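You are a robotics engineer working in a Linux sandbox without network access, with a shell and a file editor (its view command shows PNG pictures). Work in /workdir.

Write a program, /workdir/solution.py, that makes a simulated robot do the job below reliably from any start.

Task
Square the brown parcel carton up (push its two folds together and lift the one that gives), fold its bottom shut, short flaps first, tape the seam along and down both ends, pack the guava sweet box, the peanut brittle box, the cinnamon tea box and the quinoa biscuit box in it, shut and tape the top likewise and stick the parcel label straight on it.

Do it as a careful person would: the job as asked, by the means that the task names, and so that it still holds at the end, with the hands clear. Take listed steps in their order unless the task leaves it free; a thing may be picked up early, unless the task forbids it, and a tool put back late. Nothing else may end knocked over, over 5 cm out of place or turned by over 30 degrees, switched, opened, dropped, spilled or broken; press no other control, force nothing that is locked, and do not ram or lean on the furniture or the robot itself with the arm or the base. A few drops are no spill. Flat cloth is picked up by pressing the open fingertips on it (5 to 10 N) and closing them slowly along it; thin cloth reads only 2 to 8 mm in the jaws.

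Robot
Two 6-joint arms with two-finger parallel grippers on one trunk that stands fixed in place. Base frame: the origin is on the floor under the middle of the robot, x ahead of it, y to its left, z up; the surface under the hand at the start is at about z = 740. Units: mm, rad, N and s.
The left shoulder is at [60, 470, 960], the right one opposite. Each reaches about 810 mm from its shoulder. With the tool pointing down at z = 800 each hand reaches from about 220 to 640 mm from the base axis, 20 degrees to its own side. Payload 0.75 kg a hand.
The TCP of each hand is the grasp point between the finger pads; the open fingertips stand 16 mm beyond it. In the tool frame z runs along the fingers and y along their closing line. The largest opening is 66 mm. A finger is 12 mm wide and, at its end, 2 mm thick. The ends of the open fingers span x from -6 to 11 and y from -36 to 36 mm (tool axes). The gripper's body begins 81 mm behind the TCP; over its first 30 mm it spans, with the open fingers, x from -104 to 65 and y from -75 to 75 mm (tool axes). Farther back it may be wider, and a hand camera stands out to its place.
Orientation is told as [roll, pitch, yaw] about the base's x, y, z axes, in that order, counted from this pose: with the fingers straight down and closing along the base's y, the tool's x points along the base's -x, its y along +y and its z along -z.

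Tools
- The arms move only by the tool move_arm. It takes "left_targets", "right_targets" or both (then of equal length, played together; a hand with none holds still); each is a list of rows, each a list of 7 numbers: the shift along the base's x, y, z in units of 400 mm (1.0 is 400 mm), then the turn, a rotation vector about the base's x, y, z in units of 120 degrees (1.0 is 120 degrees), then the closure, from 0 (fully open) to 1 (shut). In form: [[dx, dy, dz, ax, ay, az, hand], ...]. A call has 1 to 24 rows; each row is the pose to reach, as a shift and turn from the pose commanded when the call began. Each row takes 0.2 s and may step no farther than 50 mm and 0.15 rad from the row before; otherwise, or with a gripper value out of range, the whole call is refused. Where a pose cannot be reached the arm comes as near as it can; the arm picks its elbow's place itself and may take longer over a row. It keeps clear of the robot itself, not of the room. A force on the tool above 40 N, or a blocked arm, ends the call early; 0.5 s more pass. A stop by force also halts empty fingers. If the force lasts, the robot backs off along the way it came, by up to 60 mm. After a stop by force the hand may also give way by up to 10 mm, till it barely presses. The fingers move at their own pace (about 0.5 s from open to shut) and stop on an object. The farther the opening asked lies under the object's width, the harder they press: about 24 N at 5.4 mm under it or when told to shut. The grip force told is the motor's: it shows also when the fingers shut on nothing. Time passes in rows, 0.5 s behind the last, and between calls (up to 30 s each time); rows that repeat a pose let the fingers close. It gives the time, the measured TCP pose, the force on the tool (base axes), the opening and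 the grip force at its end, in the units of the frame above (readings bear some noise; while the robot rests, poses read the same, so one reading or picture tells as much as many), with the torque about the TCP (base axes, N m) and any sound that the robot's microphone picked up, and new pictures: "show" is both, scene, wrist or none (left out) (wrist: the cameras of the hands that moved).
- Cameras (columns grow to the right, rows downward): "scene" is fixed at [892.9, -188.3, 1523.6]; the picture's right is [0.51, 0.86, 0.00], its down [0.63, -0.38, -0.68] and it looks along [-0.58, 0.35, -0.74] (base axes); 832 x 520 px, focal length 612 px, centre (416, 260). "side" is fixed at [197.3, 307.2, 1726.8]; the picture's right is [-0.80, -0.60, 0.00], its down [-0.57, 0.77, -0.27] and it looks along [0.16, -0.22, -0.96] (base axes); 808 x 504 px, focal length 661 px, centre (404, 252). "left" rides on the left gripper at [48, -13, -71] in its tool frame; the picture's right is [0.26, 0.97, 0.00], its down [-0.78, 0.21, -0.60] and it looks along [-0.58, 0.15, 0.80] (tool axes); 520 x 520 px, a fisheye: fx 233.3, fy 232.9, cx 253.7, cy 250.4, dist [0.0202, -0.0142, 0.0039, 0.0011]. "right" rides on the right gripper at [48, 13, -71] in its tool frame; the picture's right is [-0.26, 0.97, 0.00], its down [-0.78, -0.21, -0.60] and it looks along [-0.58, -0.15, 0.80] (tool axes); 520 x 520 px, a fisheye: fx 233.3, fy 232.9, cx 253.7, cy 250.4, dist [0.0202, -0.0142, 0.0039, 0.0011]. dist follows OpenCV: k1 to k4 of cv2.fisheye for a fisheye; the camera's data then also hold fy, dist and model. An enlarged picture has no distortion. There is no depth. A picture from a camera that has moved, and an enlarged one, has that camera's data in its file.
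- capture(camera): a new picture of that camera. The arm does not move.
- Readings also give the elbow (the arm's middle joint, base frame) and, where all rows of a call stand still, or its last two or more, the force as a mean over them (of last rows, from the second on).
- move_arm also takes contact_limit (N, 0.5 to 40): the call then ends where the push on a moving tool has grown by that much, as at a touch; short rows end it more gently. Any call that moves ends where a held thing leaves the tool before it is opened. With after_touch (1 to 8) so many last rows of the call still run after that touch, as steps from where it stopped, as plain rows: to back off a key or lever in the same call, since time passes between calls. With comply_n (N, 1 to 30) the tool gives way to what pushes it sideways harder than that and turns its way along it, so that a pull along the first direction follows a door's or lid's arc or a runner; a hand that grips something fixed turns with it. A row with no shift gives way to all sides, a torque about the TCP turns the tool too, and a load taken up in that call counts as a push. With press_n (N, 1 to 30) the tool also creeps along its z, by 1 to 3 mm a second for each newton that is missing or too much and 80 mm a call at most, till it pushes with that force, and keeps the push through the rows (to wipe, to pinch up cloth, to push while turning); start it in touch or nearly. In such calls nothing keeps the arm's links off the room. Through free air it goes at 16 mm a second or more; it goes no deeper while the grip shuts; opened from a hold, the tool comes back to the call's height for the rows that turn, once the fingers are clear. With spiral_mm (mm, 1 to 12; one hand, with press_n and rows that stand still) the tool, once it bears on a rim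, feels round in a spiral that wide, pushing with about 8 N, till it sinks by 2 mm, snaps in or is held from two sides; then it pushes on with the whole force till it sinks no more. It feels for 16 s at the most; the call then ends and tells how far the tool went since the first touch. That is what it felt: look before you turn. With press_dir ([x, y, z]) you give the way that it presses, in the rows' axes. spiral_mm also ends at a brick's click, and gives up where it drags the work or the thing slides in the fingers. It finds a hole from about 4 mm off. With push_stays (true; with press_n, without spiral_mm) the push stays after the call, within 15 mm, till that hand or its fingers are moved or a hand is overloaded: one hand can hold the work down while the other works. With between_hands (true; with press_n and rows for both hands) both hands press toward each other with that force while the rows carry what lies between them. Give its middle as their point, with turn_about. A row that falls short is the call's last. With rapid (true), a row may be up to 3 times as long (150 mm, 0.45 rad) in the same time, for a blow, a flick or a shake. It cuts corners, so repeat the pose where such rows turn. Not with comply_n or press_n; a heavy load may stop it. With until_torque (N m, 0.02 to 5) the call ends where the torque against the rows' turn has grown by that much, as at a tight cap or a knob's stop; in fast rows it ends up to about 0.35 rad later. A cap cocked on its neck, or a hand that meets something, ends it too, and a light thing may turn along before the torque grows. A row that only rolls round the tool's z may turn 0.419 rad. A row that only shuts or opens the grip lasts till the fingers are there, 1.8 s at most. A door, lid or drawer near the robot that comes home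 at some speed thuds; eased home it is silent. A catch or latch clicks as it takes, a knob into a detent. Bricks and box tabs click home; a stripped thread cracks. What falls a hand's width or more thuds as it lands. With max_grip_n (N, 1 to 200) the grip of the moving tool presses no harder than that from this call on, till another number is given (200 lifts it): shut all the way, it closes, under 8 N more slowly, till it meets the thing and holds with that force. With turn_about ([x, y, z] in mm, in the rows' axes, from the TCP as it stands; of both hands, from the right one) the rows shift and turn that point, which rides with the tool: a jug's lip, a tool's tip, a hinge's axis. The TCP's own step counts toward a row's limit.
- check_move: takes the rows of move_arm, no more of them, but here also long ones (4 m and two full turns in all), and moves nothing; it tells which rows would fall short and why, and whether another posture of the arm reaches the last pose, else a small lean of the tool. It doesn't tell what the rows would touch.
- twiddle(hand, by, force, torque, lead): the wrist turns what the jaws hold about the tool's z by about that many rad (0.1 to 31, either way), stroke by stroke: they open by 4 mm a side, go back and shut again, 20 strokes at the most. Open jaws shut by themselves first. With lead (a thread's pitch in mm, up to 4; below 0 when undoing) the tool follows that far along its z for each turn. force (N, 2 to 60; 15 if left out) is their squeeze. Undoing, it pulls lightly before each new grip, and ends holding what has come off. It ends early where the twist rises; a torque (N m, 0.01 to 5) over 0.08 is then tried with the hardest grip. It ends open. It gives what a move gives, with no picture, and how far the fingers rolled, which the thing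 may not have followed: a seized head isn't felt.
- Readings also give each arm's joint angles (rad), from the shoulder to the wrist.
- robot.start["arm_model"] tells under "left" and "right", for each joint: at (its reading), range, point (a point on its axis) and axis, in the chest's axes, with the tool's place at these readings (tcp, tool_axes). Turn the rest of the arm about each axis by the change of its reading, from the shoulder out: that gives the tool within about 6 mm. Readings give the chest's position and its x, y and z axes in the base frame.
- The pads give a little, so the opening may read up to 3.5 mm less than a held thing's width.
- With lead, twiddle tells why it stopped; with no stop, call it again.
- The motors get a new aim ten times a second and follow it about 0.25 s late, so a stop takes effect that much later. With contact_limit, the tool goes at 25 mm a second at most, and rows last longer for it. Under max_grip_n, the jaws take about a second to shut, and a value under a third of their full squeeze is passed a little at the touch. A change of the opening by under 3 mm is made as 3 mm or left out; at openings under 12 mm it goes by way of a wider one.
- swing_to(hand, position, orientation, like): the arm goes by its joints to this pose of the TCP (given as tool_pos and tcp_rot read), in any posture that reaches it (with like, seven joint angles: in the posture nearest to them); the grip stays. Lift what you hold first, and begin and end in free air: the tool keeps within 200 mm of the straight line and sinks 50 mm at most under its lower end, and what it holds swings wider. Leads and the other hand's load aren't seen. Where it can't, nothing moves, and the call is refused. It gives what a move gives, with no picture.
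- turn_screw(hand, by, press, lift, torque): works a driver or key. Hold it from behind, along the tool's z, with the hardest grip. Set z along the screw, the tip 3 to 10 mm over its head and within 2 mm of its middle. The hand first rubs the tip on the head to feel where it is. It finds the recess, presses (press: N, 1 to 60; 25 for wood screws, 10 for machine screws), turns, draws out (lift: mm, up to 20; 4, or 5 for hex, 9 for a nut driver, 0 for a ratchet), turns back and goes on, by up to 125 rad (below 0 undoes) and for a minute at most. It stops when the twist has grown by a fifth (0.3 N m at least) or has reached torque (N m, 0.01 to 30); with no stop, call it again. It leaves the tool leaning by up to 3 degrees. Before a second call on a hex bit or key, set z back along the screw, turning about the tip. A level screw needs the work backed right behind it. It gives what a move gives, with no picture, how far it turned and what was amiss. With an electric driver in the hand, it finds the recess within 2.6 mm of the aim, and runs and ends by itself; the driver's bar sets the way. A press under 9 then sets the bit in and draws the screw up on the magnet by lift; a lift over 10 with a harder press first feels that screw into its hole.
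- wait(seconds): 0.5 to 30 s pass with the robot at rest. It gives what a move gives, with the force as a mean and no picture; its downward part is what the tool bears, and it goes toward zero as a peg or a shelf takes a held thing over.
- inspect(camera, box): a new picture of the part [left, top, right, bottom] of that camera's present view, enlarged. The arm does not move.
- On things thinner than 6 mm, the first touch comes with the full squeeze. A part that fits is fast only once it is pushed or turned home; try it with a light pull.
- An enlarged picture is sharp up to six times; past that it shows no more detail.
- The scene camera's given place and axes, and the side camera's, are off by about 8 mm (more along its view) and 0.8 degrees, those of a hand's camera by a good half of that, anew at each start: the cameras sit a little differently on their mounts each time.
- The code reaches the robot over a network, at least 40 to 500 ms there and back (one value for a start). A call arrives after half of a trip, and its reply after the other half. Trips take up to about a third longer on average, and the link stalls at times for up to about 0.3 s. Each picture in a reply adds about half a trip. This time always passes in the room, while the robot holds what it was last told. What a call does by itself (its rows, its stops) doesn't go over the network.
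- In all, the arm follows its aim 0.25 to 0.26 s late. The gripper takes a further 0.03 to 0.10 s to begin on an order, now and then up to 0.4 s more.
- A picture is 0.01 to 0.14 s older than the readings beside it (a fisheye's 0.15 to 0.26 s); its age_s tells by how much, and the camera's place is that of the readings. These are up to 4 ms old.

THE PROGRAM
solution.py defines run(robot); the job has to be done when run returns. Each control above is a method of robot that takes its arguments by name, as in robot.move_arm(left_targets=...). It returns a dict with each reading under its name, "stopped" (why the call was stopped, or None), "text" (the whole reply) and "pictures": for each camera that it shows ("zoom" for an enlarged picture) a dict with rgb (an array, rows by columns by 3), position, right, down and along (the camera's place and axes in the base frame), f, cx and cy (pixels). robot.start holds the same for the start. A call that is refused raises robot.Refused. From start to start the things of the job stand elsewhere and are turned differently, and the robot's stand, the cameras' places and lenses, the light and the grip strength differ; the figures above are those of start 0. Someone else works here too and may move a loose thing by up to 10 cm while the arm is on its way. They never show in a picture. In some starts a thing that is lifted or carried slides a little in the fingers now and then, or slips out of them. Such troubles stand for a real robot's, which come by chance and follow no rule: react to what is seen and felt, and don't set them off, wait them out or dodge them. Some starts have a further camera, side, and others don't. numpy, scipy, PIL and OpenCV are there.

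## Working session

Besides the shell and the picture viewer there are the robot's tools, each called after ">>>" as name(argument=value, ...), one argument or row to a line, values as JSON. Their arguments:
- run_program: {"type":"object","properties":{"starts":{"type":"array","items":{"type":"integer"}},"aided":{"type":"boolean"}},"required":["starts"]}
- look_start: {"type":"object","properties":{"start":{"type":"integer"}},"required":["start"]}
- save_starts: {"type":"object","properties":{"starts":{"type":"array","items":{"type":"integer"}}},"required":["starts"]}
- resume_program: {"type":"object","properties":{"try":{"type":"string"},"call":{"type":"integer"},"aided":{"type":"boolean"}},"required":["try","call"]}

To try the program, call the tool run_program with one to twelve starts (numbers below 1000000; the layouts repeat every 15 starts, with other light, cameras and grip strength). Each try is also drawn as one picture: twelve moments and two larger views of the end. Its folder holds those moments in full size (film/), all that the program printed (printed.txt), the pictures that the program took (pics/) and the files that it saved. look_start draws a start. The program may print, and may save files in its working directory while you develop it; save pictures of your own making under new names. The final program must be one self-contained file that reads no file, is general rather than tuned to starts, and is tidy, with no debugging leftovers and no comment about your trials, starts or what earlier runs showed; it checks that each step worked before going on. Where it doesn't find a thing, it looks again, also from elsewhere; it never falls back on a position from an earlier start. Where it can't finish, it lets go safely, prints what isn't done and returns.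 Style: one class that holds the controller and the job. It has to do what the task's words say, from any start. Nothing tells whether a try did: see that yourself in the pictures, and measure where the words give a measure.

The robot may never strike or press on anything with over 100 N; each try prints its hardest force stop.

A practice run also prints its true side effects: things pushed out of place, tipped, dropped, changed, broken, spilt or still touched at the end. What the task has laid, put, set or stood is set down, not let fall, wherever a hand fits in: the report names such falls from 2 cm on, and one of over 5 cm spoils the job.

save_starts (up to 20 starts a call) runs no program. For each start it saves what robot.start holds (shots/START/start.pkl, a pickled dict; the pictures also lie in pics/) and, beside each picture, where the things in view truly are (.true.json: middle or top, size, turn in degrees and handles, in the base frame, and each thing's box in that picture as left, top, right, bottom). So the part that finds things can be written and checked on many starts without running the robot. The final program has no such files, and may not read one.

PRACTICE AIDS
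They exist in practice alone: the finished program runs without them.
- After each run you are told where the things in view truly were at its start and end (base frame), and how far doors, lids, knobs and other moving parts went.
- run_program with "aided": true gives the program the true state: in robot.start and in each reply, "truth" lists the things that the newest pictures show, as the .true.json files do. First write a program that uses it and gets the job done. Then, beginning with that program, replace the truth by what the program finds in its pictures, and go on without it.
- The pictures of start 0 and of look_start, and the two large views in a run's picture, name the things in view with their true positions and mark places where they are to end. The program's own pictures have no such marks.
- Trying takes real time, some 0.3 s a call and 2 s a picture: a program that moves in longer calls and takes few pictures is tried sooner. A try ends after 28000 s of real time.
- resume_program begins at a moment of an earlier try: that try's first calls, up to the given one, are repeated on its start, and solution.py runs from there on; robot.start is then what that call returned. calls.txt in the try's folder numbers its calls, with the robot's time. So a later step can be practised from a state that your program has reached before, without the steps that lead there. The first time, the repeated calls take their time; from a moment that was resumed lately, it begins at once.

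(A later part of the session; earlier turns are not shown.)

```bash
cd /workdir; cat src/00_head.py src/10_control.py
```

```text
"""Square, tape, pack, close and label a parcel carton with two arms.

Lengths are mm, forces N and angles rad unless a name or a docstring says degrees.
A pose is a pair (position, rotation matrix) in the base frame.
"""
from collections import namedtuple
from itertools import product

import cv2
import numpy as np
from scipy import ndimage
from scipy.sparse import csgraph
from scipy.spatial.transform import Rotation

HANDS = ("left", "right")
X, Y, Z = np.eye(3)
DOWN = np.diag([-1.0, 1.0, -1.0])
TABLE = 740.0

# Arm: link lengths, joint ranges and the stiffness of the joint servos (N mm / rad).
UPPER_ARM = np.array([59.55, 0.0, 300.0])
UPPER_LENGTH = float(np.linalg.norm(UPPER_ARM))
STRAIGHT = float(np.arctan2(UPPER_ARM[0], UPPER_ARM[2]))
FOREARM, HAND_LENGTH, FINGERTIP = 300.0, 199.8, 16.0
JOINT_RANGE = np.array([[-3.05, 3.05], [-1.81, 1.22], [0.04, 3.10],
                        [-3.05, 3.05], [-1.83, 2.19], [-3.05, 3.05]])
STIFFNESS = np.array([86.0, 330.0, 220.0, 48.0, 105.0, 30.0]) * 1e3
OPEN, SHUT = 0.0, 1.0
TIP = np.array([3.0, 0.0, FINGERTIP])
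# Balls that enclose a finger (beside its pad) and the rest of the hand: x, y, z in the tool frame, radius.
FINGER_BALLS = np.array([[3, 1, 13, 4], [3, 3, 5, 7], [2, 7, -8, 10], [1, 10, -20, 13], [1, 14, -33, 16],
                         [0, 18, -56, 22]], float)
HAND_BALLS = np.array([[x, y, -87, 21] for x in (-7, 7) for y in (-58, -29, 29, 58)]
                      + [[0, 0, -115, 38], [0, 0, -155, 34], [0, 0, -200, 34], [50, 0, -75, 18],
                         [-45, 0, -125, 20], [-82, 0, -125, 32]], float)

CAMERA = np.array([48.0, 0.0, -71.0])
# Poses to look from at the start: x, y, z, lean, the way it leans and the hand's turn about the upright (degrees).
TOUR = {"left": [(330, 330, 1060, 0, 0, 0), (400, 600, 930, 0, 0, 0), (330, 560, 960, 35, -70, -40),
                 (420, 430, 930, 25, 180, -100), (470, 280, 900, 20, -60, -130), (400, 150, 920, 40, -70, -60),
                 (480, 200, 900, 30, 0, 10), (440, 380, 920, 25, 80, 80), (340, 250, 1000, 10, 180, 30)],
        "right": [(330, -260, 1040, 0, 0, 0), (350, -130, 920, 0, 0, 0), (440, -100, 930, 35, 40, 60),
                  (480, -200, 900, 20, 100, 130), (400, -280, 900, 30, 90, 90), (330, -330, 930, 20, 180, 30),
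                  (450, -260, 900, 25, -40, -50), (400, -180, 900, 15, 180, -20), (330, -200, 1000, 15, 60, 40)]}

GOODS = {"guava sweet box": (80, 50, 38), "peanut brittle box": (75, 45, 35),
         "cinnamon tea box": (70, 50, 40), "quinoa biscuit box": (80, 45, 36)}
BOARD, CARTON_FLOOR = 9.0, 8.0
# Hue and its tolerance (degrees) and least saturation; the label is white.
COLOURS = {"carton": (38, 17, 0.2), "gun": (0, 13, 0.3), "label": None,
           "guava sweet box": (324, 20, 0.17), "peanut brittle box": (34, 14, 0.45),
           "cinnamon tea box": (105, 30, 0.3), "quinoa biscuit box": (214, 20, 0.3)}

# Carton: x runs across the seam, away from the robot, and y along it, to the left.
# A place is (x, y, degrees). STATION is where both hands reach all flaps and both ends of the seam.
STATION = np.array([415.0, 258.0, -12.0])
PACKING = np.array([430.0, 328.0, -12.0])
FLAPS = {"left": (0, 1), "right": (0, -1), "far": (1, 0), "near": (-1, 0)}
FLAP = 76.0
# How far the carton moves to the right as it opens.
DRIFT = 25.0
UPRIGHT, INVERTED = 103.0, 177.0
# Angle of a flap (degrees), how far from its crease a fingertip pushes it, and the force a long flap takes.
FLAP_ARC = ((0, 62, 2), (10, 61, 6), (20, 60, 7), (30, 58, 6), (45, 56, 5), (60, 53, 4), (75, 51, 3), (90, 49, 3))
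# Where the creased flaps come to rest (degrees).
SHORT_REST, LONG_REST = 73, 50

# Tape gun: x runs from the middle of the handle toward the roller, z along the roll's axle.
GUN_GRASP, GUN_HUB, GUN_ROLLER = np.array([[36, 0, 29], [124, 28, 55], [230, -32, 29]])
GUN_BALLS = np.array([[151, 28, 29, 34], [97, 28, 29, 34], [124, 55, 29, 34], [124, 1, 29, 34], [230, -32, 41, 17],
                      [230, -32, 17, 17], [190, -9, 29, 30]], float)
# How it hangs in the hand: the grasp's shift along x and z, and its droop and twist (degrees).
GUN_HOLD = np.array([-4.0, -2.0, 53.0, 0.0])
GUN_WEIGHT = 3.5
# The label's height on its feeder, and how far from the seam its middle is to lie.
LABEL_HEIGHT, LABEL_SPOT = 75.0, -33.0

Step = namedtuple("Step", "p R grip push joints", defaults=(None,) * 5)
Step.__doc__ = """A waypoint of one hand. None keeps the last value; push is the force that the hand is
to exert there; with joints (True or a posture) the way there is straight in joint space."""

Box = namedtuple("Box", "centre axes half")

Held = namedtuple("Held", "name width down origin")
Held.__doc__ = "A thing in a hand, the way that is down for it in the tool frame, and the waypoints it was taken by."

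Trouble = RuntimeError


def vec(*values):
    return np.array(values, float)


def unit(v):
    v = np.asarray(v, float)
    return v / np.linalg.norm(v, axis=-1, keepdims=True)


def turn(axis, degrees):
    return Rotation.from_rotvec(unit(axis) * np.radians(degrees)).as_matrix()


def rotvec(R):
    return Rotation.from_matrix(R).as_rotvec()


def from_rotvec(v):
    return Rotation.from_rotvec(v).as_matrix()


def heading(degrees):
    return vec(np.cos(np.radians(degrees)), np.sin(np.radians(degrees)), 0.0)


def bearing(v):
    return float(np.degrees(np.arctan2(v[1], v[0])))


def wrap(degrees, period=360.0):
    return (degrees + period / 2) % period - period / 2


def leaning(toward, degrees):
    """The direction that leans from straight down toward a level direction."""
    return unit(toward) * np.sin(np.radians(degrees)) - Z * np.cos(np.radians(degrees))


def tool_axes(z, x=None, y=None):
    """The tool orientation with the fingers along z and its x or y as near as can be to the one given."""
    z = unit(z)
    if x is not None:
        x = unit(x - z * (z @ x))
        return np.stack([x, np.cross(z, x), z], 1)
    y = unit(y - z * (z @ y))
    return np.stack([np.cross(y, z), y, z], 1)


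def slanted(lean, way, roll):
    """The tool orientation that leans toward a bearing; with no roll the camera is on the upper side."""
    return turn(Z, way) @ turn(Y, -lean) @ turn(Z, roll + 180) @ DOWN


def about(axis, angle):
    c, s = np.cos(angle), np.sin(angle)
    R = np.eye(3)
    i, j = (axis + 1) % 3, (axis + 2) % 3
    R[i, i], R[i, j], R[j, i], R[j, j] = c, -s, s, c
    return R


def side_of(hand):
    return -1.0 if hand == "left" else 1.0


def within_range(q, margin=0.0):
    return q is not None and bool(np.all(q > JOINT_RANGE[:, 0] + margin) and np.all(q < JOINT_RANGE[:, 1] - margin))


def shortest_way(postures, free):
    """The shortest chain from the first posture to the second whose legs are all free; None if none is found."""
    postures, checked = np.array(postures), set()
    cost = np.linalg.norm((postures[:, None] - postures) * vec(2, 2, 1.5, 1, 1, 0.5), axis=2) + 0.2
    for _ in range(1500):
        following, chain = csgraph.dijkstra(cost, indices=1, return_predecessors=True)[1], [0]
        if following[0] < 0:
            break
        while chain[-1] != 1:
            chain.append(following[chain[-1]])
        for i, j in zip(chain, chain[1:]):
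            if (i, j) not in checked and not free(postures[i], postures[j]):
                cost[i, j] = cost[j, i] = np.inf
                break
            checked.add((i, j))
        else:
            return list(postures[chain])
    return None


def reaching(point, R, spot=TIP, **more):
    """The waypoint that brings a spot of the tool frame, the fingertips unless told, to a point."""
    return Step(point - R @ spot, R, **more)


def level_box(centre, yaw, size):
    return Box(np.asarray(centre, float), turn(Z, yaw), np.asarray(size, float) / 2)


def distance_to(boxes, points):
    """How far each of some points is from the nearest of some boxes; less than 0 inside one."""
    d = np.array([np.abs((points - box.centre) @ box.axes) - box.half for box in boxes])
    return (np.linalg.norm(np.maximum(d, 0), axis=-1) + np.minimum(d.max(-1), 0)).min(0)


def project(view, points):
    """Pixel coordinates (pixel middles at whole numbers) of points in a view."""
    d = (np.asarray(points, float) - view["p"]) @ view["R"]
    if view["dist"] is None:
        scale = 1 / np.maximum(d[..., 2], 1e-6)
    else:
        r = np.hypot(d[..., 0], d[..., 1]) + 1e-9
        angle = np.arctan2(r, d[..., 2])
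        scale = angle * np.polyval([*view["dist"][::-1], 1.0], np.minimum(angle, 1.7) ** 2) / r
    return view["centre"] + view["focal"] * d[..., :2] * scale[..., None]


def camera_rays(view, pixels):
    """Unit rays through pixels, in the camera's own axes."""
    m = (np.asarray(pixels, float) - view["centre"]) / view["focal"]
    if view["dist"] is None:
        return unit(np.concatenate([m, np.ones_like(m[..., :1])], -1))
    r = np.linalg.norm(m, axis=-1, keepdims=True) + 1e-9
    angle = r
    for _ in range(8):
        angle = r / np.polyval([*view["dist"][::-1], 1.0], angle ** 2)
    return np.concatenate([np.sin(angle) * m / r, np.cos(angle)], -1)


def placed(place, points):
    """Points of a thing's own frame, whose origin is on the table, in the base frame."""
    return vec(place[0], place[1], TABLE) + points @ about(2, np.radians(place[2])).T


def bounds(place, shape):
    """The upright box that encloses a shape and reaches down to the table."""
    low, high = shape.min((0, 1)) * vec(1, 1, 0), shape.max((0, 1))
    return level_box(placed(place, (low + high) / 2), place[2], high - low)


def sheet(corner, side, other):
    """The outline of a parallelogram. A shape is an array of such outlines."""
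    f = np.linspace(0, 1, 6, endpoint=False)[:, None]
    return corner + np.vstack([f * side, side + f * other, other + (1 - f) * side, (1 - f) * other])


def block(low, high):
    low, high = vec(*low), vec(*high)
    edges = np.diag(high - low)
    return np.array([sheet(corner, sign * edges[i - 1], sign * edges[i - 2])
                     for i in range(3) for corner, sign in ((low, 1), (high, -1))])


def tube_shape(angle, length=253.0):
    """The carton lying, with its walls at an angle (degrees); cut short, its far end is shut."""
    c, s = np.cos(np.radians(angle)), np.sin(np.radians(angle))
    corner, floor, wall, out = vec(-126.5, 110 + 75 * c, 4), -220 * Y, vec(0, -150 * c, 150 * s), vec(0, 4 * s, 4 * c)
    return np.array([sheet(corner + shift - side / 70, length * X, side * 36 / 35) for shift, side in
                     ((-4 * Z, floor), (wall + 4 * Z, floor), (out, wall), (floor - out, wall))]
                    + [sheet(corner + length * X, wall, floor)] * (length < 253))


def on_flap(flap, angle, radius, along=0.0):
    """A point of a flap's outer face, from the middle of the rim, and that face's normal."""
    out = vec(*FLAPS[flap], 0)
    c, s = np.cos(np.radians(angle)), np.sin(np.radians(angle))
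    crease = out * vec(77, 112, 0) - 3.5 * abs(out[1]) * Z + along * np.abs(np.cross(Z, out))
    normal = c * out + s * Z
    return crease + radius * (c * Z - s * out) + 2 * normal, normal


def standing_shape(height, left, right, far, near):
    """The carton standing, with the angles (degrees) of its upper flaps."""
    faces = list(block((-79, -114, 0), (79, 114, height)))
    for flap, angle in zip(FLAPS, (left, right, far, near)):
        half = 74 if flap in HANDS else 110
        corner, edge, end = (on_flap(flap, angle, *where)[0] for where in ((0, -half), (FLAP, -half), (0, half)))
        faces.append(sheet(corner + height * Z, edge - corner, end - corner))
    return np.array(faces)


def goods_shape(name, foot):
    length, width, height = GOODS[name]
    return block((-length / 2, -width / 2, foot), (length / 2, width / 2, foot + height))


def label_shape(height):
    return sheet(vec(-57, -38, height), 114 * X, 76 * Y)[None]


def gun_in_hand(hold):
    """The gun's origin and axes in the tool frame."""
    axes = turn(Y, -hold[2]) @ turn(X, 180) @ turn(Z, hold[3])
    return -axes @ (GUN_GRASP + vec(hold[0], 0, hold[1])), axes


GUN_HANDLE = block((-64, -10.5, 15), (64, 10.5, 43.5))
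BULK = {"gun": [GUN_HANDLE, block((64, -26, 0), (180, 82, 58)), block((170, -45, 0), (243, 20, 58))],
        "label": [label_shape(LABEL_HEIGHT), block((-33, -55, 0), (85, 55, LABEL_HEIGHT))]}

class ParcelPacker:
    def __init__(self, robot):
        self.robot = robot
        self.reading = robot.start
        self.zero = {h: np.zeros(6) for h in HANDS}
        self.shift = {h: np.zeros(3) for h in HANDS}
        self.mount = {h: np.zeros(6) for h in HANDS}
        self.grip = {h: OPEN for h in HANDS}
        self.push = {h: np.zeros(3) for h in HANDS}
        self.slack = {h: np.zeros(6) for h in HANDS}
        self.trim = {h: np.zeros(6) for h in HANDS}
        self.aim = {h: self.joints(h) for h in HANDS}
        self.command = {h: self.read_pose(h) for h in HANDS}
        self.synced = {h: False for h in HANDS}
        self.load = {h: np.zeros((0, 4)) for h in HANDS}
        self.tint = {h: np.ones(3) for h in HANDS}
        self.places, self.shapes = {}, {}
        self.rim, self.hold, self.holding, self.packed, self.trail, self.mishaps = 0.0, GUN_HOLD, {}, [], [], 0
        self.things = {"table": [level_box((800, 0, TABLE - 200), 0, (1200, 3000, 400))],
                       "stand": [level_box((-30, 0, 733), 0, (420, 1200, 200))],
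                       "shoulders": [level_box((60, y, 900), 0, (170, 170, 170)) for y in (470, -470)]}
        self.keep_off(625.0)

    # ------------------------------------------------------------------ kinematics

    def shoulder(self, hand):
        return vec(60.0, -470.0 * side_of(hand), 960.0) + self.shift[hand]

    def arm_chain(self, hand, q):
        """Points on and directions of the six joint axes, and the tool's pose."""
        s = side_of(hand)
        waist = about(2, s * q[0])
        elbow = self.shoulder(hand) + waist @ about(1, q[1]) @ UPPER_ARM
        fore = waist @ about(1, q[1] + q[2] - np.pi / 2)
        wrist = elbow + FOREARM * fore[:, 0]
        rolled = fore @ about(0, s * q[3])
        last = rolled @ about(1, q[4]) @ about(0, s * q[5])
        points = np.array([self.shoulder(hand), self.shoulder(hand), elbow, wrist, wrist, wrist])
        axes = np.array([s * Z, waist[:, 1], waist[:, 1], s * fore[:, 0], rolled[:, 1], s * last[:, 0]])
        return points, axes, wrist + HAND_LENGTH * last[:, 0], last @ about(1, np.pi / 2)

    def forward(self, hand, q):
        return self.arm_chain(hand, q)[2:]

    def jacobian(self, hand, q):
        points, axes, p, _ = self.arm_chain(hand, q)
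        return np.vstack([np.cross(axes, p - points).T, axes.T])

    def inverse(self, hand, p, R, near=None):
        """Elbow-up joint angles for a pose (nearest to a posture, else with the least forearm roll)."""
        s = side_of(hand)
        w = p - HAND_LENGTH * R[:, 2] - self.shoulder(hand)
        upper, reach = UPPER_LENGTH, np.linalg.norm(w)
< truncated lines 342-445 >
...     count = max(count, 8 * np.linalg.norm(pb - pa) / pace, 8 * np.abs(b - a).max() / 0.25,
                                8 * np.linalg.norm(rotvec(Rb @ Ra.T)) / spin)
                if step.push is not None:
                    count = max(count, np.linalg.norm(step.push - push) / 4)
            fractions = np.linspace(0, 1, int(np.ceil(count - 1e-3)) + 1)[1:]
            for h, step in steps.items():
                q, grip, push = rows[h][-1]
                way = self.trace(h, q, step, fractions)
                if way is None:
                    raise Trouble(f"the {h} hand cannot follow its way")
                end = push if step.push is None else step.push
                rows[h] += [(q, grip if step.grip is None else step.grip, push + (end - push) * f)
                            for q, f in zip(way, fractions)]
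        return {h: r[1:] for h, r in rows.items()}

    def move(self, left=None, right=None, pace=30.0, spin=0.11, dwell=0, **options):
        """Moves along waypoints at pace mm and spin rad a row. Raises Trouble if it is stopped."""
        paths = {h: [p] if isinstance(p, Step) else list(p) for h, p in zip(HANDS, (left, right)) if p is not None}
        rows = self.plan(paths, pace, spin)
        rows = {h: r + r[-1:] * dwell for h, r in rows.items()}
        total = len(next(iter(rows.values())))
        size = int(np.ceil(total / np.ceil(total / 22)))
        for i in range(0, total, size):
            self.play({h: r[i:i + size] for h, r in rows.items()}, options)

    def play(self, rows, options):
        targets, ends = {}, {}
        for h, path in rows.items():
            (p0, R0), q0, slack = self.command[h], self.aim[h], self.slack[h]
            last_p, last_R = p0, R0
            targets[h + "_targets"] = []
            for q, grip, push in path:
                slack, q0 = np.clip(slack + (q - q0) / 0.003, -1, 1), q
                p, R = self.motor_pose(h, self.motor_aim(h, q, slack, push))
                shift, spin = p - last_p, rotvec(R @ last_R.T)
                last_p = last_p + shift * min(1.0, 49 / (np.linalg.norm(shift) + 1e-9))
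                last_R = from_rotvec(spin * min(1.0, 0.147 / (np.linalg.norm(spin) + 1e-9))) @ last_R
                targets[h + "_targets"].append(
                    [*map(float, (last_p - p0) / 400), *map(float, rotvec(last_R @ R0.T) / np.radians(120)), float(grip)])
            ends[h] = (last_p, last_R), slack
        reply = self.call("move_arm", **targets, **options)
        reached = not reply["stopped"] and "out of reach" not in reply["text"]
        self.trail.append({h: [(self.aim[h], self.grip[h], self.push[h]), *path] for h, path in rows.items()})
        for h, path in rows.items():
            self.aim[h], self.grip[h], self.push[h] = path[-1]
            self.command[h], self.slack[h] = ends[h]
            if not reached:
                self.aim[h], self.push[h] = self.joints(h), np.zeros(3)
                self.command[h], self.synced[h] = self.read_pose(h), False
        if not reached:
            raise Trouble(f"a move was cut short ({reply['stopped'] or 'out of reach'})")

    def sync(self, hand):
        """In free air: makes the robot's commanded pose known exactly."""
        if self.synced[hand]:
            return
        q = self.motor_aim(hand, self.aim[hand], self.slack[hand], np.zeros(3))
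        p, R = self.motor_pose(hand, q)
        try:
            self.call("swing_to", hand=hand, position=p.tolist(), like=np.insert(q, 2, 0.0).tolist(),
                      orientation=Rotation.from_matrix(R @ DOWN).as_euler("xyz").tolist())
        except Trouble:
            return
        self.command[hand], self.synced[hand] = (p, R), True

    # ------------------------------------------------------------------ clearance

    def balls(self, hand, q, grip, fingers=True, loaded=True):
        """Balls (x, y, z, radius) that enclose an arm and what it holds."""
        points, _, p, R = self.arm_chain(hand, q)
        finger = FINGER_BALLS[0 if fingers else 4:] + vec(0, 33 * (1 - grip), 0, 0)
        tool = np.vstack([finger, finger * vec(1, -1, 1, 1), HAND_BALLS] + [self.load[hand]] * loaded)
        links = [[*(a + (b - a) * f), 34] for a, b in (points[1:3], points[2:4]) for f in (0.4, 0.6, 0.8, 1.0)]
        return np.vstack([np.c_[p + tool[:, :3] @ R.T, tool[:, 3]], links])

    def keep_off(self, x):
        """Marks the table beyond the work as taken."""
        self.things["background"] = [level_box((x + 300, 250, 900), 0, (600, 500, 450))]

    def clearances(self, hand, q, grip=None, skip=(), fingers=True):
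        """How near an arm in a posture comes to each known thing, to the other arm, and to tilting its load over."""
        mine = self.balls(hand, q, self.grip[hand] if grip is None else grip, fingers)
        gaps = {name: (distance_to(boxes, mine[:, :3]) - mine[:, 3]).min()
                for name, boxes in self.things.items() if name not in skip}
        if hand in self.holding:
            gaps["tilt"] = -80 - 200 * self.forward(hand, q)[1][2] @ self.holding[hand].down
        other = HANDS[hand == "left"]
        if other not in skip:
            its = self.balls(other, self.aim[other], self.grip[other])
            gaps[other] = (np.linalg.norm(mine[:, None, :3] - its[:, :3], axis=2) - mine[:, 3:] - its[:, 3]).min()
        return gaps

    def postures(self, hand, steps, samples=3):
        """For each posture of the wrist in which some waypoints can be followed, the postures on the way."""
        plain = self.inverse(hand, steps[0].p, steps[0].R)
        if plain is None:
            return
        flipped = np.r_[plain[:3], wrap(plain[3] + np.pi, 2 * np.pi), -plain[4], wrap(plain[5] + np.pi, 2 * np.pi)]
        for start in filter(within_range, (plain, flipped)):
            way = [start]
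            for step in steps[1:]:
                more = self.trace(hand, way[-1], step, np.linspace(0, 1, samples + 1)[1:])
                if more is None:
                    break
                way += more
            else:
                yield np.array(way)

    def ease(self, hand, steps):
        """How far (in mm, more or less) a way stays from the arm's limits, and its postures."""
        best = -np.inf, -np.inf, None
        for way in self.postures(hand, steps):
            limits = np.minimum(way - JOINT_RANGE[:, 0], JOINT_RANGE[:, 1] - way).min()
            stretch = (UPPER_LENGTH + FOREARM) * (1 - np.cos((way[:, 2].min() - STRAIGHT) / 2))
            margin = min(150 * limits, stretch, 150 * (np.abs(way[:, 4]).min() - 0.1), 40.0)
            merit = min(margin, 20) - 2 * np.abs(way[0] - self.aim[hand] * (hand in self.holding))[3:].max()
            best = max(best, (merit, margin, way), key=lambda entry: entry[0])
        return best[1:]

    def room(self, hand, steps, skip=(), grip=None, fingers=False, beat=-np.inf):
        """How far a way stays from the arm's limits and from other things; only the first if that's under beat."""
        score, way = self.ease(hand, steps)
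        if score <= beat:
            return score
        return min(score, *(min(self.clearances(hand, q, grip, skip, fingers).values()) for q in way[::-2]))

    def choose(self, hand, path, forms, enough=15.0, **more):
        """The first form in which a path has enough room, else the one in which it has most."""
        best = -3.0, None
        for form in forms:
            best = max(best, (self.room(hand, path(form), beat=best[0], **more), form), key=lambda pair: pair[0])
            if best[0] >= enough:
                break
        if best[1] is None:
            raise Trouble(f"the {hand} hand has no room for its next move")
        return best[1]

    def route(self, hand, step, skip=(), then=()):
        """Waypoints of a short way through free air to a pose from which further ones can be followed."""
        way = self.ease(hand, [step, *then])[1]
        if way is None:
            raise Trouble(f"the {hand} hand cannot reach {np.round(step.p)}")
        grip, dice = min(self.grip[hand], self.grip[hand] if step.grip is None else step.grip), np.random.default_rng(0)

        def gaps(q):
            return vec(*self.clearances(hand, q, grip, skip).values())

        def free(a, b):
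            wanted = np.minimum(np.minimum(gaps(a), gaps(b)) - 1, 22)
            fractions = dice.permutation(np.linspace(0, 1, 3 + int(np.abs(b - a).max() / 0.06)))
            return all(np.all(gaps(a + (b - a) * f) >= wanted) for f in fractions)

        ends, stops = [self.aim[hand], way[0]], [self.inverse(hand, vec(300, -400 * side_of(hand), 1150), DOWN)]
        for q in ends:
            p, R = self.forward(hand, q)
            inward = unit((self.shoulder(hand) - p) * vec(1, 1, 0))
            found = (self.inverse(hand, p + up * Z + back * inward, R, q)
                     for up, back in ((25, 0), (50, 0), (110, 0), (180, 0), (260, 0), (110, 70), (200, 120)))
            stops += filter(within_range, found)
        for count in (0, 100, 500):
            more = [a + (b - a) * dice.random(6) + dice.normal(0, 0.1 + count / 1500, 6)
                    for a, b in dice.choice(ends + stops, (count, 2))]
            way = shortest_way(ends + [q for q in stops + more if within_range(q, 0.03) and gaps(q).min() > 24], free)
            if way:
                return [Step(grip=step.grip, joints=q) for q in way[1:]]
        raise Trouble(f"the {hand} hand finds no free way to {np.round(step.p)}")

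    def travel(self, hand, steps, skip=()):
        """Goes through free air to the first of some waypoints, ready to follow the others."""
        self.trim[hand] = np.zeros(6)
        self.sync(hand)
        try:
            self.move(**{hand: self.route(hand, steps[0], skip, steps[1:])}, dwell=2)
        finally:
            self.trail = [{h: path for h, path in rows.items() if h != hand} for rows in self.trail if set(rows) != {hand}]
        if np.abs(self.aim[hand] - self.joints(hand)).max() > 0.3:
            self.aim[hand], self.synced[hand] = self.joints(hand), False
            raise Trouble(f"the {hand} arm has come into another posture")
        self.trim[hand] = np.clip(self.aim[hand] - self.joints(hand), -0.02, 0.02)

    def settle(self, hand, before, step):
        """In free air: comes from one waypoint to another again and again, till the hand arrives where it is sent."""
        for _ in range(5):
            self.move(**{hand: [before, step]}, pace=8, dwell=2)
            if np.abs(self.lag(hand) * vec(0.5, 0.5, 1)).max() < 0.8:
                return
            if self.lag(hand)[2] > 9:
                raise Trouble(f"the {hand} hand has come down on something")
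            self.trim[hand] = self.trim[hand] + self.aim[hand] - self.joints(hand)

    # ------------------------------------------------------------------ cameras

    def look(self, hand):
        """A picture of a hand's camera, placed where that camera truly is."""
        picture = self.call("capture", camera=hand)["pictures"][hand]
        p, R = self.read_pose(hand)
        u, _, vt = np.linalg.svd(np.stack([picture[k] for k in ("right", "down", "along")], 1))
        view = dict(hand=hand, rgb=picture["rgb"], q=self.read_joints(hand),
                    on_tool=(R.T @ (picture["position"] - p), R.T @ u @ vt),
                    focal=vec(picture["f"], picture["fy"]), centre=vec(picture["cx"], picture["cy"]) - 0.5,
                    dist=list(picture["dist"]),
                    arms=[(h, self.read_joints(h), 1 - self.width(h) / 66) for h in HANDS])
        return self.place(view)

    def place(self, view):
        p, R = self.forward(view["hand"], view["q"] + self.zero[view["hand"]])
        mount = self.mount[view["hand"]]
        view["tool"] = p, R
        view["p"] = p + R @ (view["on_tool"][0] + mount[:3])
        view["R"] = R @ from_rotvec(mount[3:]) @ view["on_tool"][1]
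        return view

    def calibrate(self, views):
        """Fits the joints' zero points and the cameras' mounts to the features that the views share.
        The tool's position is taken to read true straight ahead of each shoulder."""
        sift, found = cv2.SIFT_create(1800, contrastThreshold=0.02), []
        for view in views:
            grey = cv2.resize(cv2.cvtColor(view["rgb"], cv2.COLOR_RGB2GRAY), None, fx=2, fy=2,
                              interpolation=cv2.INTER_CUBIC)
            keys, marks = sift.detectAndCompute(grey, None)
            pixels = (np.array([k.pt for k in keys]) - 0.75) / 2
            found.append((pixels, camera_rays(view, pixels), np.sqrt(marks / marks.sum(1, keepdims=True))))
        first, second, rays_a, rays_b = [], [], [], []
        for i, (pixels, rays, marks) in enumerate(found):
            for j, (pixels_j, rays_j, marks_j) in enumerate(found[:i]):
                if np.linalg.norm(views[i]["p"] - views[j]["p"]) < 25:
                    continue
                likeness = marks @ marks_j.T
                best = likeness.argmax(1)
                gaps = np.sqrt(np.maximum(2 - 2 * np.partition(likeness, -2, axis=1)[:, -2:], 1e-6))
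                good = np.flatnonzero((gaps[:, 1] < 0.75 * gaps[:, 0])
                                      & (likeness.argmax(0)[best] == np.arange(len(best)))
                                      & (np.linalg.norm(pixels - pixels_j[best], axis=1) > 4))
                first += [i] * len(good)
                second += [j] * len(good)
                rays_a.append(rays[good])
                rays_b.append(rays_j[best[good]])
        rays_a, rays_b, first, second = np.vstack(rays_a), np.vstack(rays_b), np.array(first), np.array(second)
        spread = np.tile(np.r_[np.radians([0.4, 0.4, 0.4, 2, 2, 2]), 3, 3, 3, np.radians([0.4, 0.4, 0.4])], 2)

        ahead = {h: self.inverse(h, self.shoulder(h) + vec(380, 0, -110), DOWN) for h in HANDS}

        def misfit(x):
            for h, part in zip(HANDS, (x * spread).reshape(2, 12)):
                self.zero[h], self.mount[h] = part[:6], part[6:]
                self.shift[h] = self.forward(h, ahead[h])[0] - self.forward(h, ahead[h] + self.zero[h])[0]
            places, axes = (np.array([self.place(v)[k] for v in views]) for k in "pR")
            a = np.einsum("nij,nj->ni", axes[first], rays_a)
            b = np.einsum("nij,nj->ni", axes[second], rays_b)
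            base = unit(places[second] - places[first])
            na, nb = np.cross(base, a), np.cross(base, b)
            return (na * b).sum(1) / np.sqrt((na ** 2).sum(1) + (nb ** 2).sum(1) + 1e-4)

        x = np.zeros(24)
        for scale in (0.06, 0.04, 0.03, 0.02, 0.015, 0.01, 0.007, 0.005, 0.003, 0.002, 0.002, 0.002, 0.002):
            r = misfit(x)
            J = np.stack([(misfit(x + 1e-3 * e) - r) / 1e-3 for e in np.eye(24)], 1)
            weight = 0.3 / (1 + (r / scale) ** 2) ** 2 / scale ** 2
            x = x - np.linalg.solve(J.T @ (J * weight[:, None]) + np.eye(24), J.T @ (weight * r) + x)
        return int((np.abs(misfit(x)) < 0.003).sum())
```

```bash
cd /workdir; sed -n 50,160p src/10_control.py
```

```text
        """Elbow-up joint angles for a pose (nearest to a posture, else with the least forearm roll)."""
        s = side_of(hand)
        w = p - HAND_LENGTH * R[:, 2] - self.shoulder(hand)
        upper, reach = UPPER_LENGTH, np.linalg.norm(w)
        if not 60 < reach < upper + FOREARM - 0.2:
            return None
        waist = np.arctan2(w[1], w[0])
        lift = (np.arctan2(np.hypot(w[0], w[1]), w[2]) - STRAIGHT
                - np.arccos((upper ** 2 + reach ** 2 - FOREARM ** 2) / (2 * upper * reach)))
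        bend = np.pi + STRAIGHT - np.arccos((upper ** 2 + FOREARM ** 2 - reach ** 2) / (2 * upper * FOREARM))
        M = (about(2, waist) @ about(1, lift + bend - np.pi / 2)).T @ R @ about(1, -np.pi / 2)
        postures = []
        for f in (1, -1):
            q = vec(s * waist, lift, bend, s * np.arctan2(f * M[1, 0], -f * M[2, 0]),
                    f * np.arccos(np.clip(M[0, 0], -1, 1)), s * np.arctan2(f * M[0, 1], f * M[0, 2]))
            if near is not None:
                q[[3, 5]] += 2 * np.pi * np.round((near - q)[[3, 5]] / (2 * np.pi))
            postures.append(q)
        return min(postures, key=lambda q: abs(q[3]) if near is None else np.abs(q - near).sum())

    def motor_pose(self, hand, q):
        """The pose that the robot reads at some motor angles."""
        p, R = self.forward(hand, q)
        return p - self.shift[hand], R

    # ------------------------------------------------------------------ readings

    def call(self, name, **arguments):
        try:
            reply = getattr(self.robot, name)(**arguments)
        except self.robot.Refused as refusal:
            raise Trouble(f"the robot refuses a call ({refusal})") from None
        if "left_tool_pos" in reply:
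            self.reading = reply
        return reply

    def read_pose(self, hand):
        angles = self.reading[hand + "_tcp_rot"]
        return vec(*self.reading[hand + "_tool_pos"]), Rotation.from_euler("xyz", angles).as_matrix() @ DOWN

    def read_joints(self, hand):
        q = vec(*self.reading[hand + "_joint angles"])[[0, 1, 3, 4, 5, 6]]
        for _ in range(2):
            p, R = self.motor_pose(hand, q)
            told_p, told_R = self.read_pose(hand)
            J = self.jacobian(hand, q) * vec(1, 1, 1, 200, 200, 200)[:, None]
            gap = np.r_[told_p - p, 200 * rotvec(told_R @ R.T)]
            q = q + np.linalg.solve(J.T @ J + 400 * np.eye(6), J.T @ gap)
        return q

    def joints(self, hand):
        return self.read_joints(hand) + self.zero[hand]

    def pose(self, hand):
        """Where the tool truly is."""
        return self.forward(hand, self.joints(hand))

    def aimed(self, hand):
        """Where the tool was last sent."""
        return self.forward(hand, self.aim[hand])

    def lag(self, hand):
        return self.pose(hand)[0] - self.aimed(hand)[0]

    def width(self, hand):
        return self.reading[hand + "_grip_width"]

    # ------------------------------------------------------------------ motion

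    def motor_aim(self, hand, q, slack, push):
        """The motor angles that bring the joints to q against sag, friction and a force on the tool."""
        points = self.arm_chain(hand, q)[0]
        reach = np.hypot(*(points[3] - points[0])[:2])
        friction = vec(0.002, 0.003 + 2.5e-5 * reach, 0.008, 0.003, 0.005, 0.003)
        sag = vec(0.0, friction[1], 0.009, 0.0, 0.0, 0.0)
        give = self.jacobian(hand, q)[:3].T @ push / STIFFNESS
        return q - self.zero[hand] - sag + friction * slack + give + self.trim[hand]

    def trace(self, hand, q, step, fractions):
        """The postures at some fractions of the way from q to a waypoint; None if one is out of reach."""
        p0, R0 = self.forward(hand, q)
        p1 = p0 if step.p is None else step.p
        R1 = R0 if step.R is None else step.R
        if step.joints is not None:
            goal = self.inverse(hand, p1, R1) if step.joints is True else step.joints
            return [q + (goal - q) * f for f in fractions] if within_range(goal) else None
        spin, way = rotvec(R1 @ R0.T), []
        for f in fractions:
            q = self.inverse(hand, p0 + (p1 - p0) * f, from_rotvec(spin * f) @ R0, q)
            if not within_range(q):
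                return None
            way.append(q)
        return way

    def plan(self, paths, pace, spin):
        """Cuts the waypoints of one or both hands into rows of (posture, grip, push)."""
        rows = {h: [(self.aim[h], self.grip[h], self.push[h])] for h in paths}
        for i in range(max(map(len, paths.values()))):
            steps = {h: path[i] if i < len(path) else Step() for h, path in paths.items()}
            count = 1
            for h, step in steps.items():
                q, _, push = rows[h][-1]
                way = self.trace(h, q, step, np.linspace(0, 1, 9))
                if way is None:
                    raise Trouble(f"the {h} hand cannot reach {np.round(step.p if step.p is not None else 0)}")
                for a, b in zip(way, way[1:]):
                    (pa, Ra), (pb, Rb) = self.forward(h, a), self.forward(h, b)
                    count = max(count, 8 * np.linalg.norm(pb - pa) / pace, 8 * np.abs(b - a).max() / 0.25,
                                8 * np.linalg.norm(rotvec(Rb @ Ra.T)) / spin)
                if step.push is not None:
                    count = max(count, np.linalg.norm(step.push - push) / 4)
```

```bash
cd /workdir; cat src/15_sight.py src/20_survey.py
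```

```text
    # ------------------------------------------------------------------ finding things

    def unhidden(self, view):
        """The rays of a view's pixels in the base frame, and which pixels the arms leave free."""
        if "free" not in view:
            rows, columns = view["rgb"].shape[:2]
            pixels = np.stack(np.meshgrid(np.arange(columns), np.arange(rows)), -1)
            rays = (camera_rays(view, pixels) @ view["R"].T).astype(np.float32)
            free = (np.linalg.norm(pixels - view["centre"], axis=-1) < 1.1 * view["focal"][0])
            for hand, q, grip in view["arms"]:
                for *centre, radius in self.balls(hand, q + self.zero[hand], grip, loaded=hand != view["hand"]):
                    way = centre - view["p"]
                    distance = np.linalg.norm(way)
                    if distance > radius + 22:
                        free &= rays @ way.astype(np.float32) < np.sqrt(distance ** 2 - (radius + 2) ** 2)
            view["rays"], view["free"] = rays, free
        return view["rays"], view["free"]

    def balance(self, hand, views):
        """Takes a camera's colour cast from the grey table, the coolest of the common colours on it."""
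        spots = np.stack(np.meshgrid(np.arange(350, 600, 10.0), np.arange(-500, 800, 10.0), TABLE), -1).reshape(-1, 3)
        colours = []
        for view in views:
            columns, rows = np.clip(project(view, spots), 0, len(view["rgb"]) - 1).astype(int).T
            colours += [c / c.mean() for c in view["rgb"][rows, columns][self.unhidden(view)[1][rows, columns]]
                        if 60 < c.min() and c.max() < 235]
        colours.sort(key=lambda c: c[0] / c[2])
        self.tint[hand] = np.median(colours[len(colours) // 10:len(colours) * 4 // 10], 0)

    def evidence(self, view, colour):
        """For each pixel, how far it speaks for (up to 1) or against (down to -1) a colour; glare says nothing."""
        rgb, free = cv2.GaussianBlur(view["rgb"].astype(np.float32), (0, 0), 0.7), self.unhidden(view)[1]
        if colour is None:
            return np.clip((rgb.min(2) - 225) / 10, -1, 1) * free
        cast = 1 + (self.tint[view["hand"]] - 1) * np.clip((255 - rgb) / 90, 0, 1)
        hue, saturation, value = cv2.split(cv2.cvtColor((rgb / cast).astype(np.float32), cv2.COLOR_RGB2HSV))
        match = np.minimum((colour[1] - np.abs(wrap(hue - colour[0]))) / 4, (saturation - colour[2]) / 0.1)
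        return np.clip(match, np.clip((rgb.min(2) - 220) / 20, -1, 0), 1) * np.clip((value - 20) / 25, 0, 1) * free

    def learn(self, view, faces):
        """The same, from the colours that a view has just inside and just outside the outline of some faces."""
        mask, free = self.silhouette(view, faces), self.unhidden(view)[1]
        depth = cv2.distanceTransform(mask, cv2.DIST_L2, 3) - cv2.distanceTransform(1 - mask, cv2.DIST_L2, 3)
        bins = (np.sqrt(view["rgb"] / 256) * 32).astype(int) @ (1024, 32, 1)
        inside, outside = (ndimage.gaussian_filter(np.bincount(bins[zone & free], minlength=32 ** 3)
                                                   .reshape(32, 32, 32) / (np.sum(zone & free) + 50), 0.7).ravel()
                           for zone in ((depth > 2) & (depth < 40), (depth < -2) & (depth > -18)))
        return ((inside - outside) / (inside + outside + 1e-4))[bins].astype(np.float32) * free

    @staticmethod
    def silhouette(view, faces):
        mask = np.zeros(view["rgb"].shape[:2], np.uint8)
        for face in np.round(16 * np.clip(project(view, faces), -500, 1000)).astype(np.int32):
            cv2.fillPoly(mask, [face], 1, shift=4)
        return mask

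    def agreement(self, views, maps, faces):
        """The evidence inside the silhouettes of some faces."""
        masks = (self.silhouette(view, faces) for view in views)
        return sum(cv2.mean(evidence, mask)[0] * cv2.countNonZero(mask) for evidence, mask in zip(maps, masks))

    def sharpness(self, views, maps, faces):
        """How clearly the outline of some faces shows: 1 at best, 0 or less where it doesn't."""
        contrast, length = 0.0, 150.0
        for view, evidence in zip(views, maps):
            mask, brush = self.silhouette(view, faces), np.ones((9, 9), np.uint8)
            band = 2.0 * mask - cv2.erode(mask, brush) - cv2.dilate(mask, brush)
            contrast, length = contrast + (band * evidence).sum(), length + np.abs(band * evidence).sum()
        return contrast / length

    @staticmethod
    def climb(merit, start, steps, finest):
        """The nearest maximum of a function, by trying steps that are halved in turn."""
        best, steps = (merit(start), start), np.diag(steps)
        while steps[0, 0] >= finest:
            before = best[0]
            for step in steps:
                best = max([best] + [(merit(x), x) for x in (best[1] + step, best[1] - step)], key=lambda t: t[0])
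            if best[0] <= before:
                steps = steps / 2
        return best

    def search(self, views, maps, shape, near, radius):
        """The place in a circle at which a shape fits best, as seen from above."""
        cell, reach = 5.0, np.linalg.norm(shape[..., :2], axis=-1).max() + 20
        half, count = int(reach / cell), int((radius + reach) / cell)
        x, y = np.meshgrid(*(c + cell * np.arange(-count, count + 1) for c in near[:2]))
        plane = np.stack([x, y, np.full_like(x, TABLE + shape[..., 2].max())], -1)
        seen = [cv2.remap(evidence, project(view, plane).astype(np.float32), None, cv2.INTER_LINEAR)
                for view, evidence in zip(views, maps)]
        above = sum(seen) / (sum(map(np.abs, seen)) + 0.5)
        allowed, found = np.hypot(x - near[0], y - near[1]) <= radius, []
        for yaw in range(-90, 90, 9):
            template = np.zeros((2 * half + 1,) * 2, np.uint8)
            for face in np.round(placed((0, 0, yaw), shape)[..., :2] / cell + half).astype(np.int32):
                cv2.fillPoly(template, [face], 1)
            ring = cv2.dilate(template, np.ones((7, 7), np.uint8)) - template
            score = cv2.filter2D(above, -1, template / template.sum() - 0.6 * ring / ring.sum()) - 9 * ~allowed
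            found.append((score.max(), x.flat[score.argmax()], y.flat[score.argmax()], yaw))
        return vec(*max(found)[1:])

    def fit(self, views, maps, shapes, starts):
        """Where one of some shapes agrees best with the evidence, and which."""
        return max(((*self.climb(lambda place: self.agreement(views, maps, placed(place, shape)),
                                 start, vec(4, 4, 2), 0.25), index)
                    for index, shape in enumerate(shapes) for start in starts), key=lambda fit: fit[0])[1:]

    def find(self, name, views, shapes, radius=130.0):
        """Finds a thing around its noted place and tells which of some shapes it has; None if it doesn't show."""
        maps, near = [self.evidence(view, COLOURS[name]) for view in views], self.places[name]
        place, index = self.fit(views, maps, shapes, [near, self.search(views, maps, self.shapes[name], near, radius)])
        faces = placed(place, shapes[index])
        self.share = (self.agreement(views, [np.maximum(evidence, 0) for evidence in maps], faces)
                 / (self.agreement(views, [np.abs(evidence) for evidence in maps], faces) + 200))
        maps = [self.learn(view, faces) for view in views]
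        place, index = self.fit(views, maps, shapes, [place])
        self.quality = self.sharpness(views, maps, placed(place, shapes[index]))
        if self.quality < 0.45 or self.share < 0.2:
            return None
        self.note(name, vec(*place[:2], near[2] + wrap(place[2] - near[2], 180)), shapes[index])
        return index

    def note(self, name, place, shape):
        self.places[name], self.shapes[name] = vec(*place), shape
        self.things[name] = [bounds(place, part) for part in BULK.get(name, [shape])]

    def watch(self, hand, target, distance=330.0, way=None, leans=(25, 40, 55, 10)):
        """Takes a hand to where its camera sees a point well."""
        way = bearing(target - self.shoulder(hand)) if way is None else way

        def path(form):
            R = slanted(form[1], way + form[0], 180)
            return [reaching(target - form[2] * R[:, 2], R, CAMERA, grip=OPEN)]

        forms = product((0, 20, -20, 45, -45), leans, (distance, distance + 60))
        self.travel(hand, path(self.choose(hand, path, forms, enough=25.0, grip=OPEN, fingers=True)))

    def locate(self, name, shapes=None, hands=HANDS):
        """Looks for a thing, from other sides and farther off if need be, and tells which shape it has."""
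        target, near = self.things[name][0].centre, 180 + 0.9 * np.linalg.norm(self.things[name][0].half)
        for swing in (0, 35, -35):
            for h in hands:
                self.watch(h, target, near + 2 * abs(swing), bearing(target - self.shoulder(h)) + swing)
            index = self.find(name, [self.look(h) for h in hands], shapes or [self.shapes[name]], 130 + 4 * abs(swing))
            if index is not None:
                return index
        raise Trouble(f"the {name} cannot be found")

    def confirm(self, name, hands):
        """A last look from close by; raises Trouble if a thing isn't where it was."""
        place, shape = self.places[name], self.shapes[name]
        if self.find(name, [self.look(h) for h in hands], [shape]) is not None:
            if np.abs(placed(self.places[name], shape) - placed(place, shape)).max() > 4 + 0.07 * np.abs(shape).max():
                raise Trouble(f"the {name} has moved")
            self.note(name, place, shape)

    # ------------------------------------------------------------------ survey

    def tour(self):
        """Looks at the table with both hands from many sides and calibrates on those pictures."""
        self.move(*(Step(vec(330, -300 * side_of(h), 1040), DOWN, joints=True) for h in HANDS))
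        for h in HANDS:
            self.sync(h)
        views = []
        for pair in zip(*TOUR.values()):
            self.move(*(Step(vec(x, y, z), turn(np.cross(heading(way), Z), lean) @ turn(Z, spin) @ DOWN, joints=True)
                        for x, y, z, lean, way, spin in pair), dwell=2)
            views += [self.look(h) for h in HANDS]
        if self.calibrate(views) < 300:
            raise Trouble("the cameras' pictures do not fit together")
        for h in HANDS:
            self.aim[h] = self.aim[h] + self.zero[h]
            self.balance(h, [view for view in views if view["hand"] == h])
        return views

    def survey(self):
        """Finds all things of the job."""
        views = self.tour()
        wanted = [("carton", tube_shape(2), 200, "left"), ("gun", GUN_HANDLE, 500, "left"),
                  ("label", label_shape(LABEL_HEIGHT), 0, "right")]
        for name, shape, y, hand in wanted + [(name, goods_shape(name, BOARD), -130, "right") for name in GOODS]:
            self.note(name, (440, y, 0), shape)
            if self.find(name, views, [shape], 330) is None:
                self.locate(name, hands=[hand])
        self.keep_off(max(625.0, 15 + placed(self.places["carton"], self.shapes["carton"])[..., 0].max()))
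        places = np.array([self.places[name] for name in GOODS])
        yaw = bearing(sum(heading(2 * place[2]) for place in places)) / 2
        self.note("board", (*places[:, :2].mean(0), yaw), block((-110, -85, 0), (110, 85, BOARD)))
        return True

    def free_space(self, name, place, shape):
        """How far a shape at a place stays from all other things."""
        points = placed(place, shape).reshape(-1, 3)
        return min(distance_to(boxes, points).min() for other, boxes in self.things.items()
                   if other not in (name, "table"))
```

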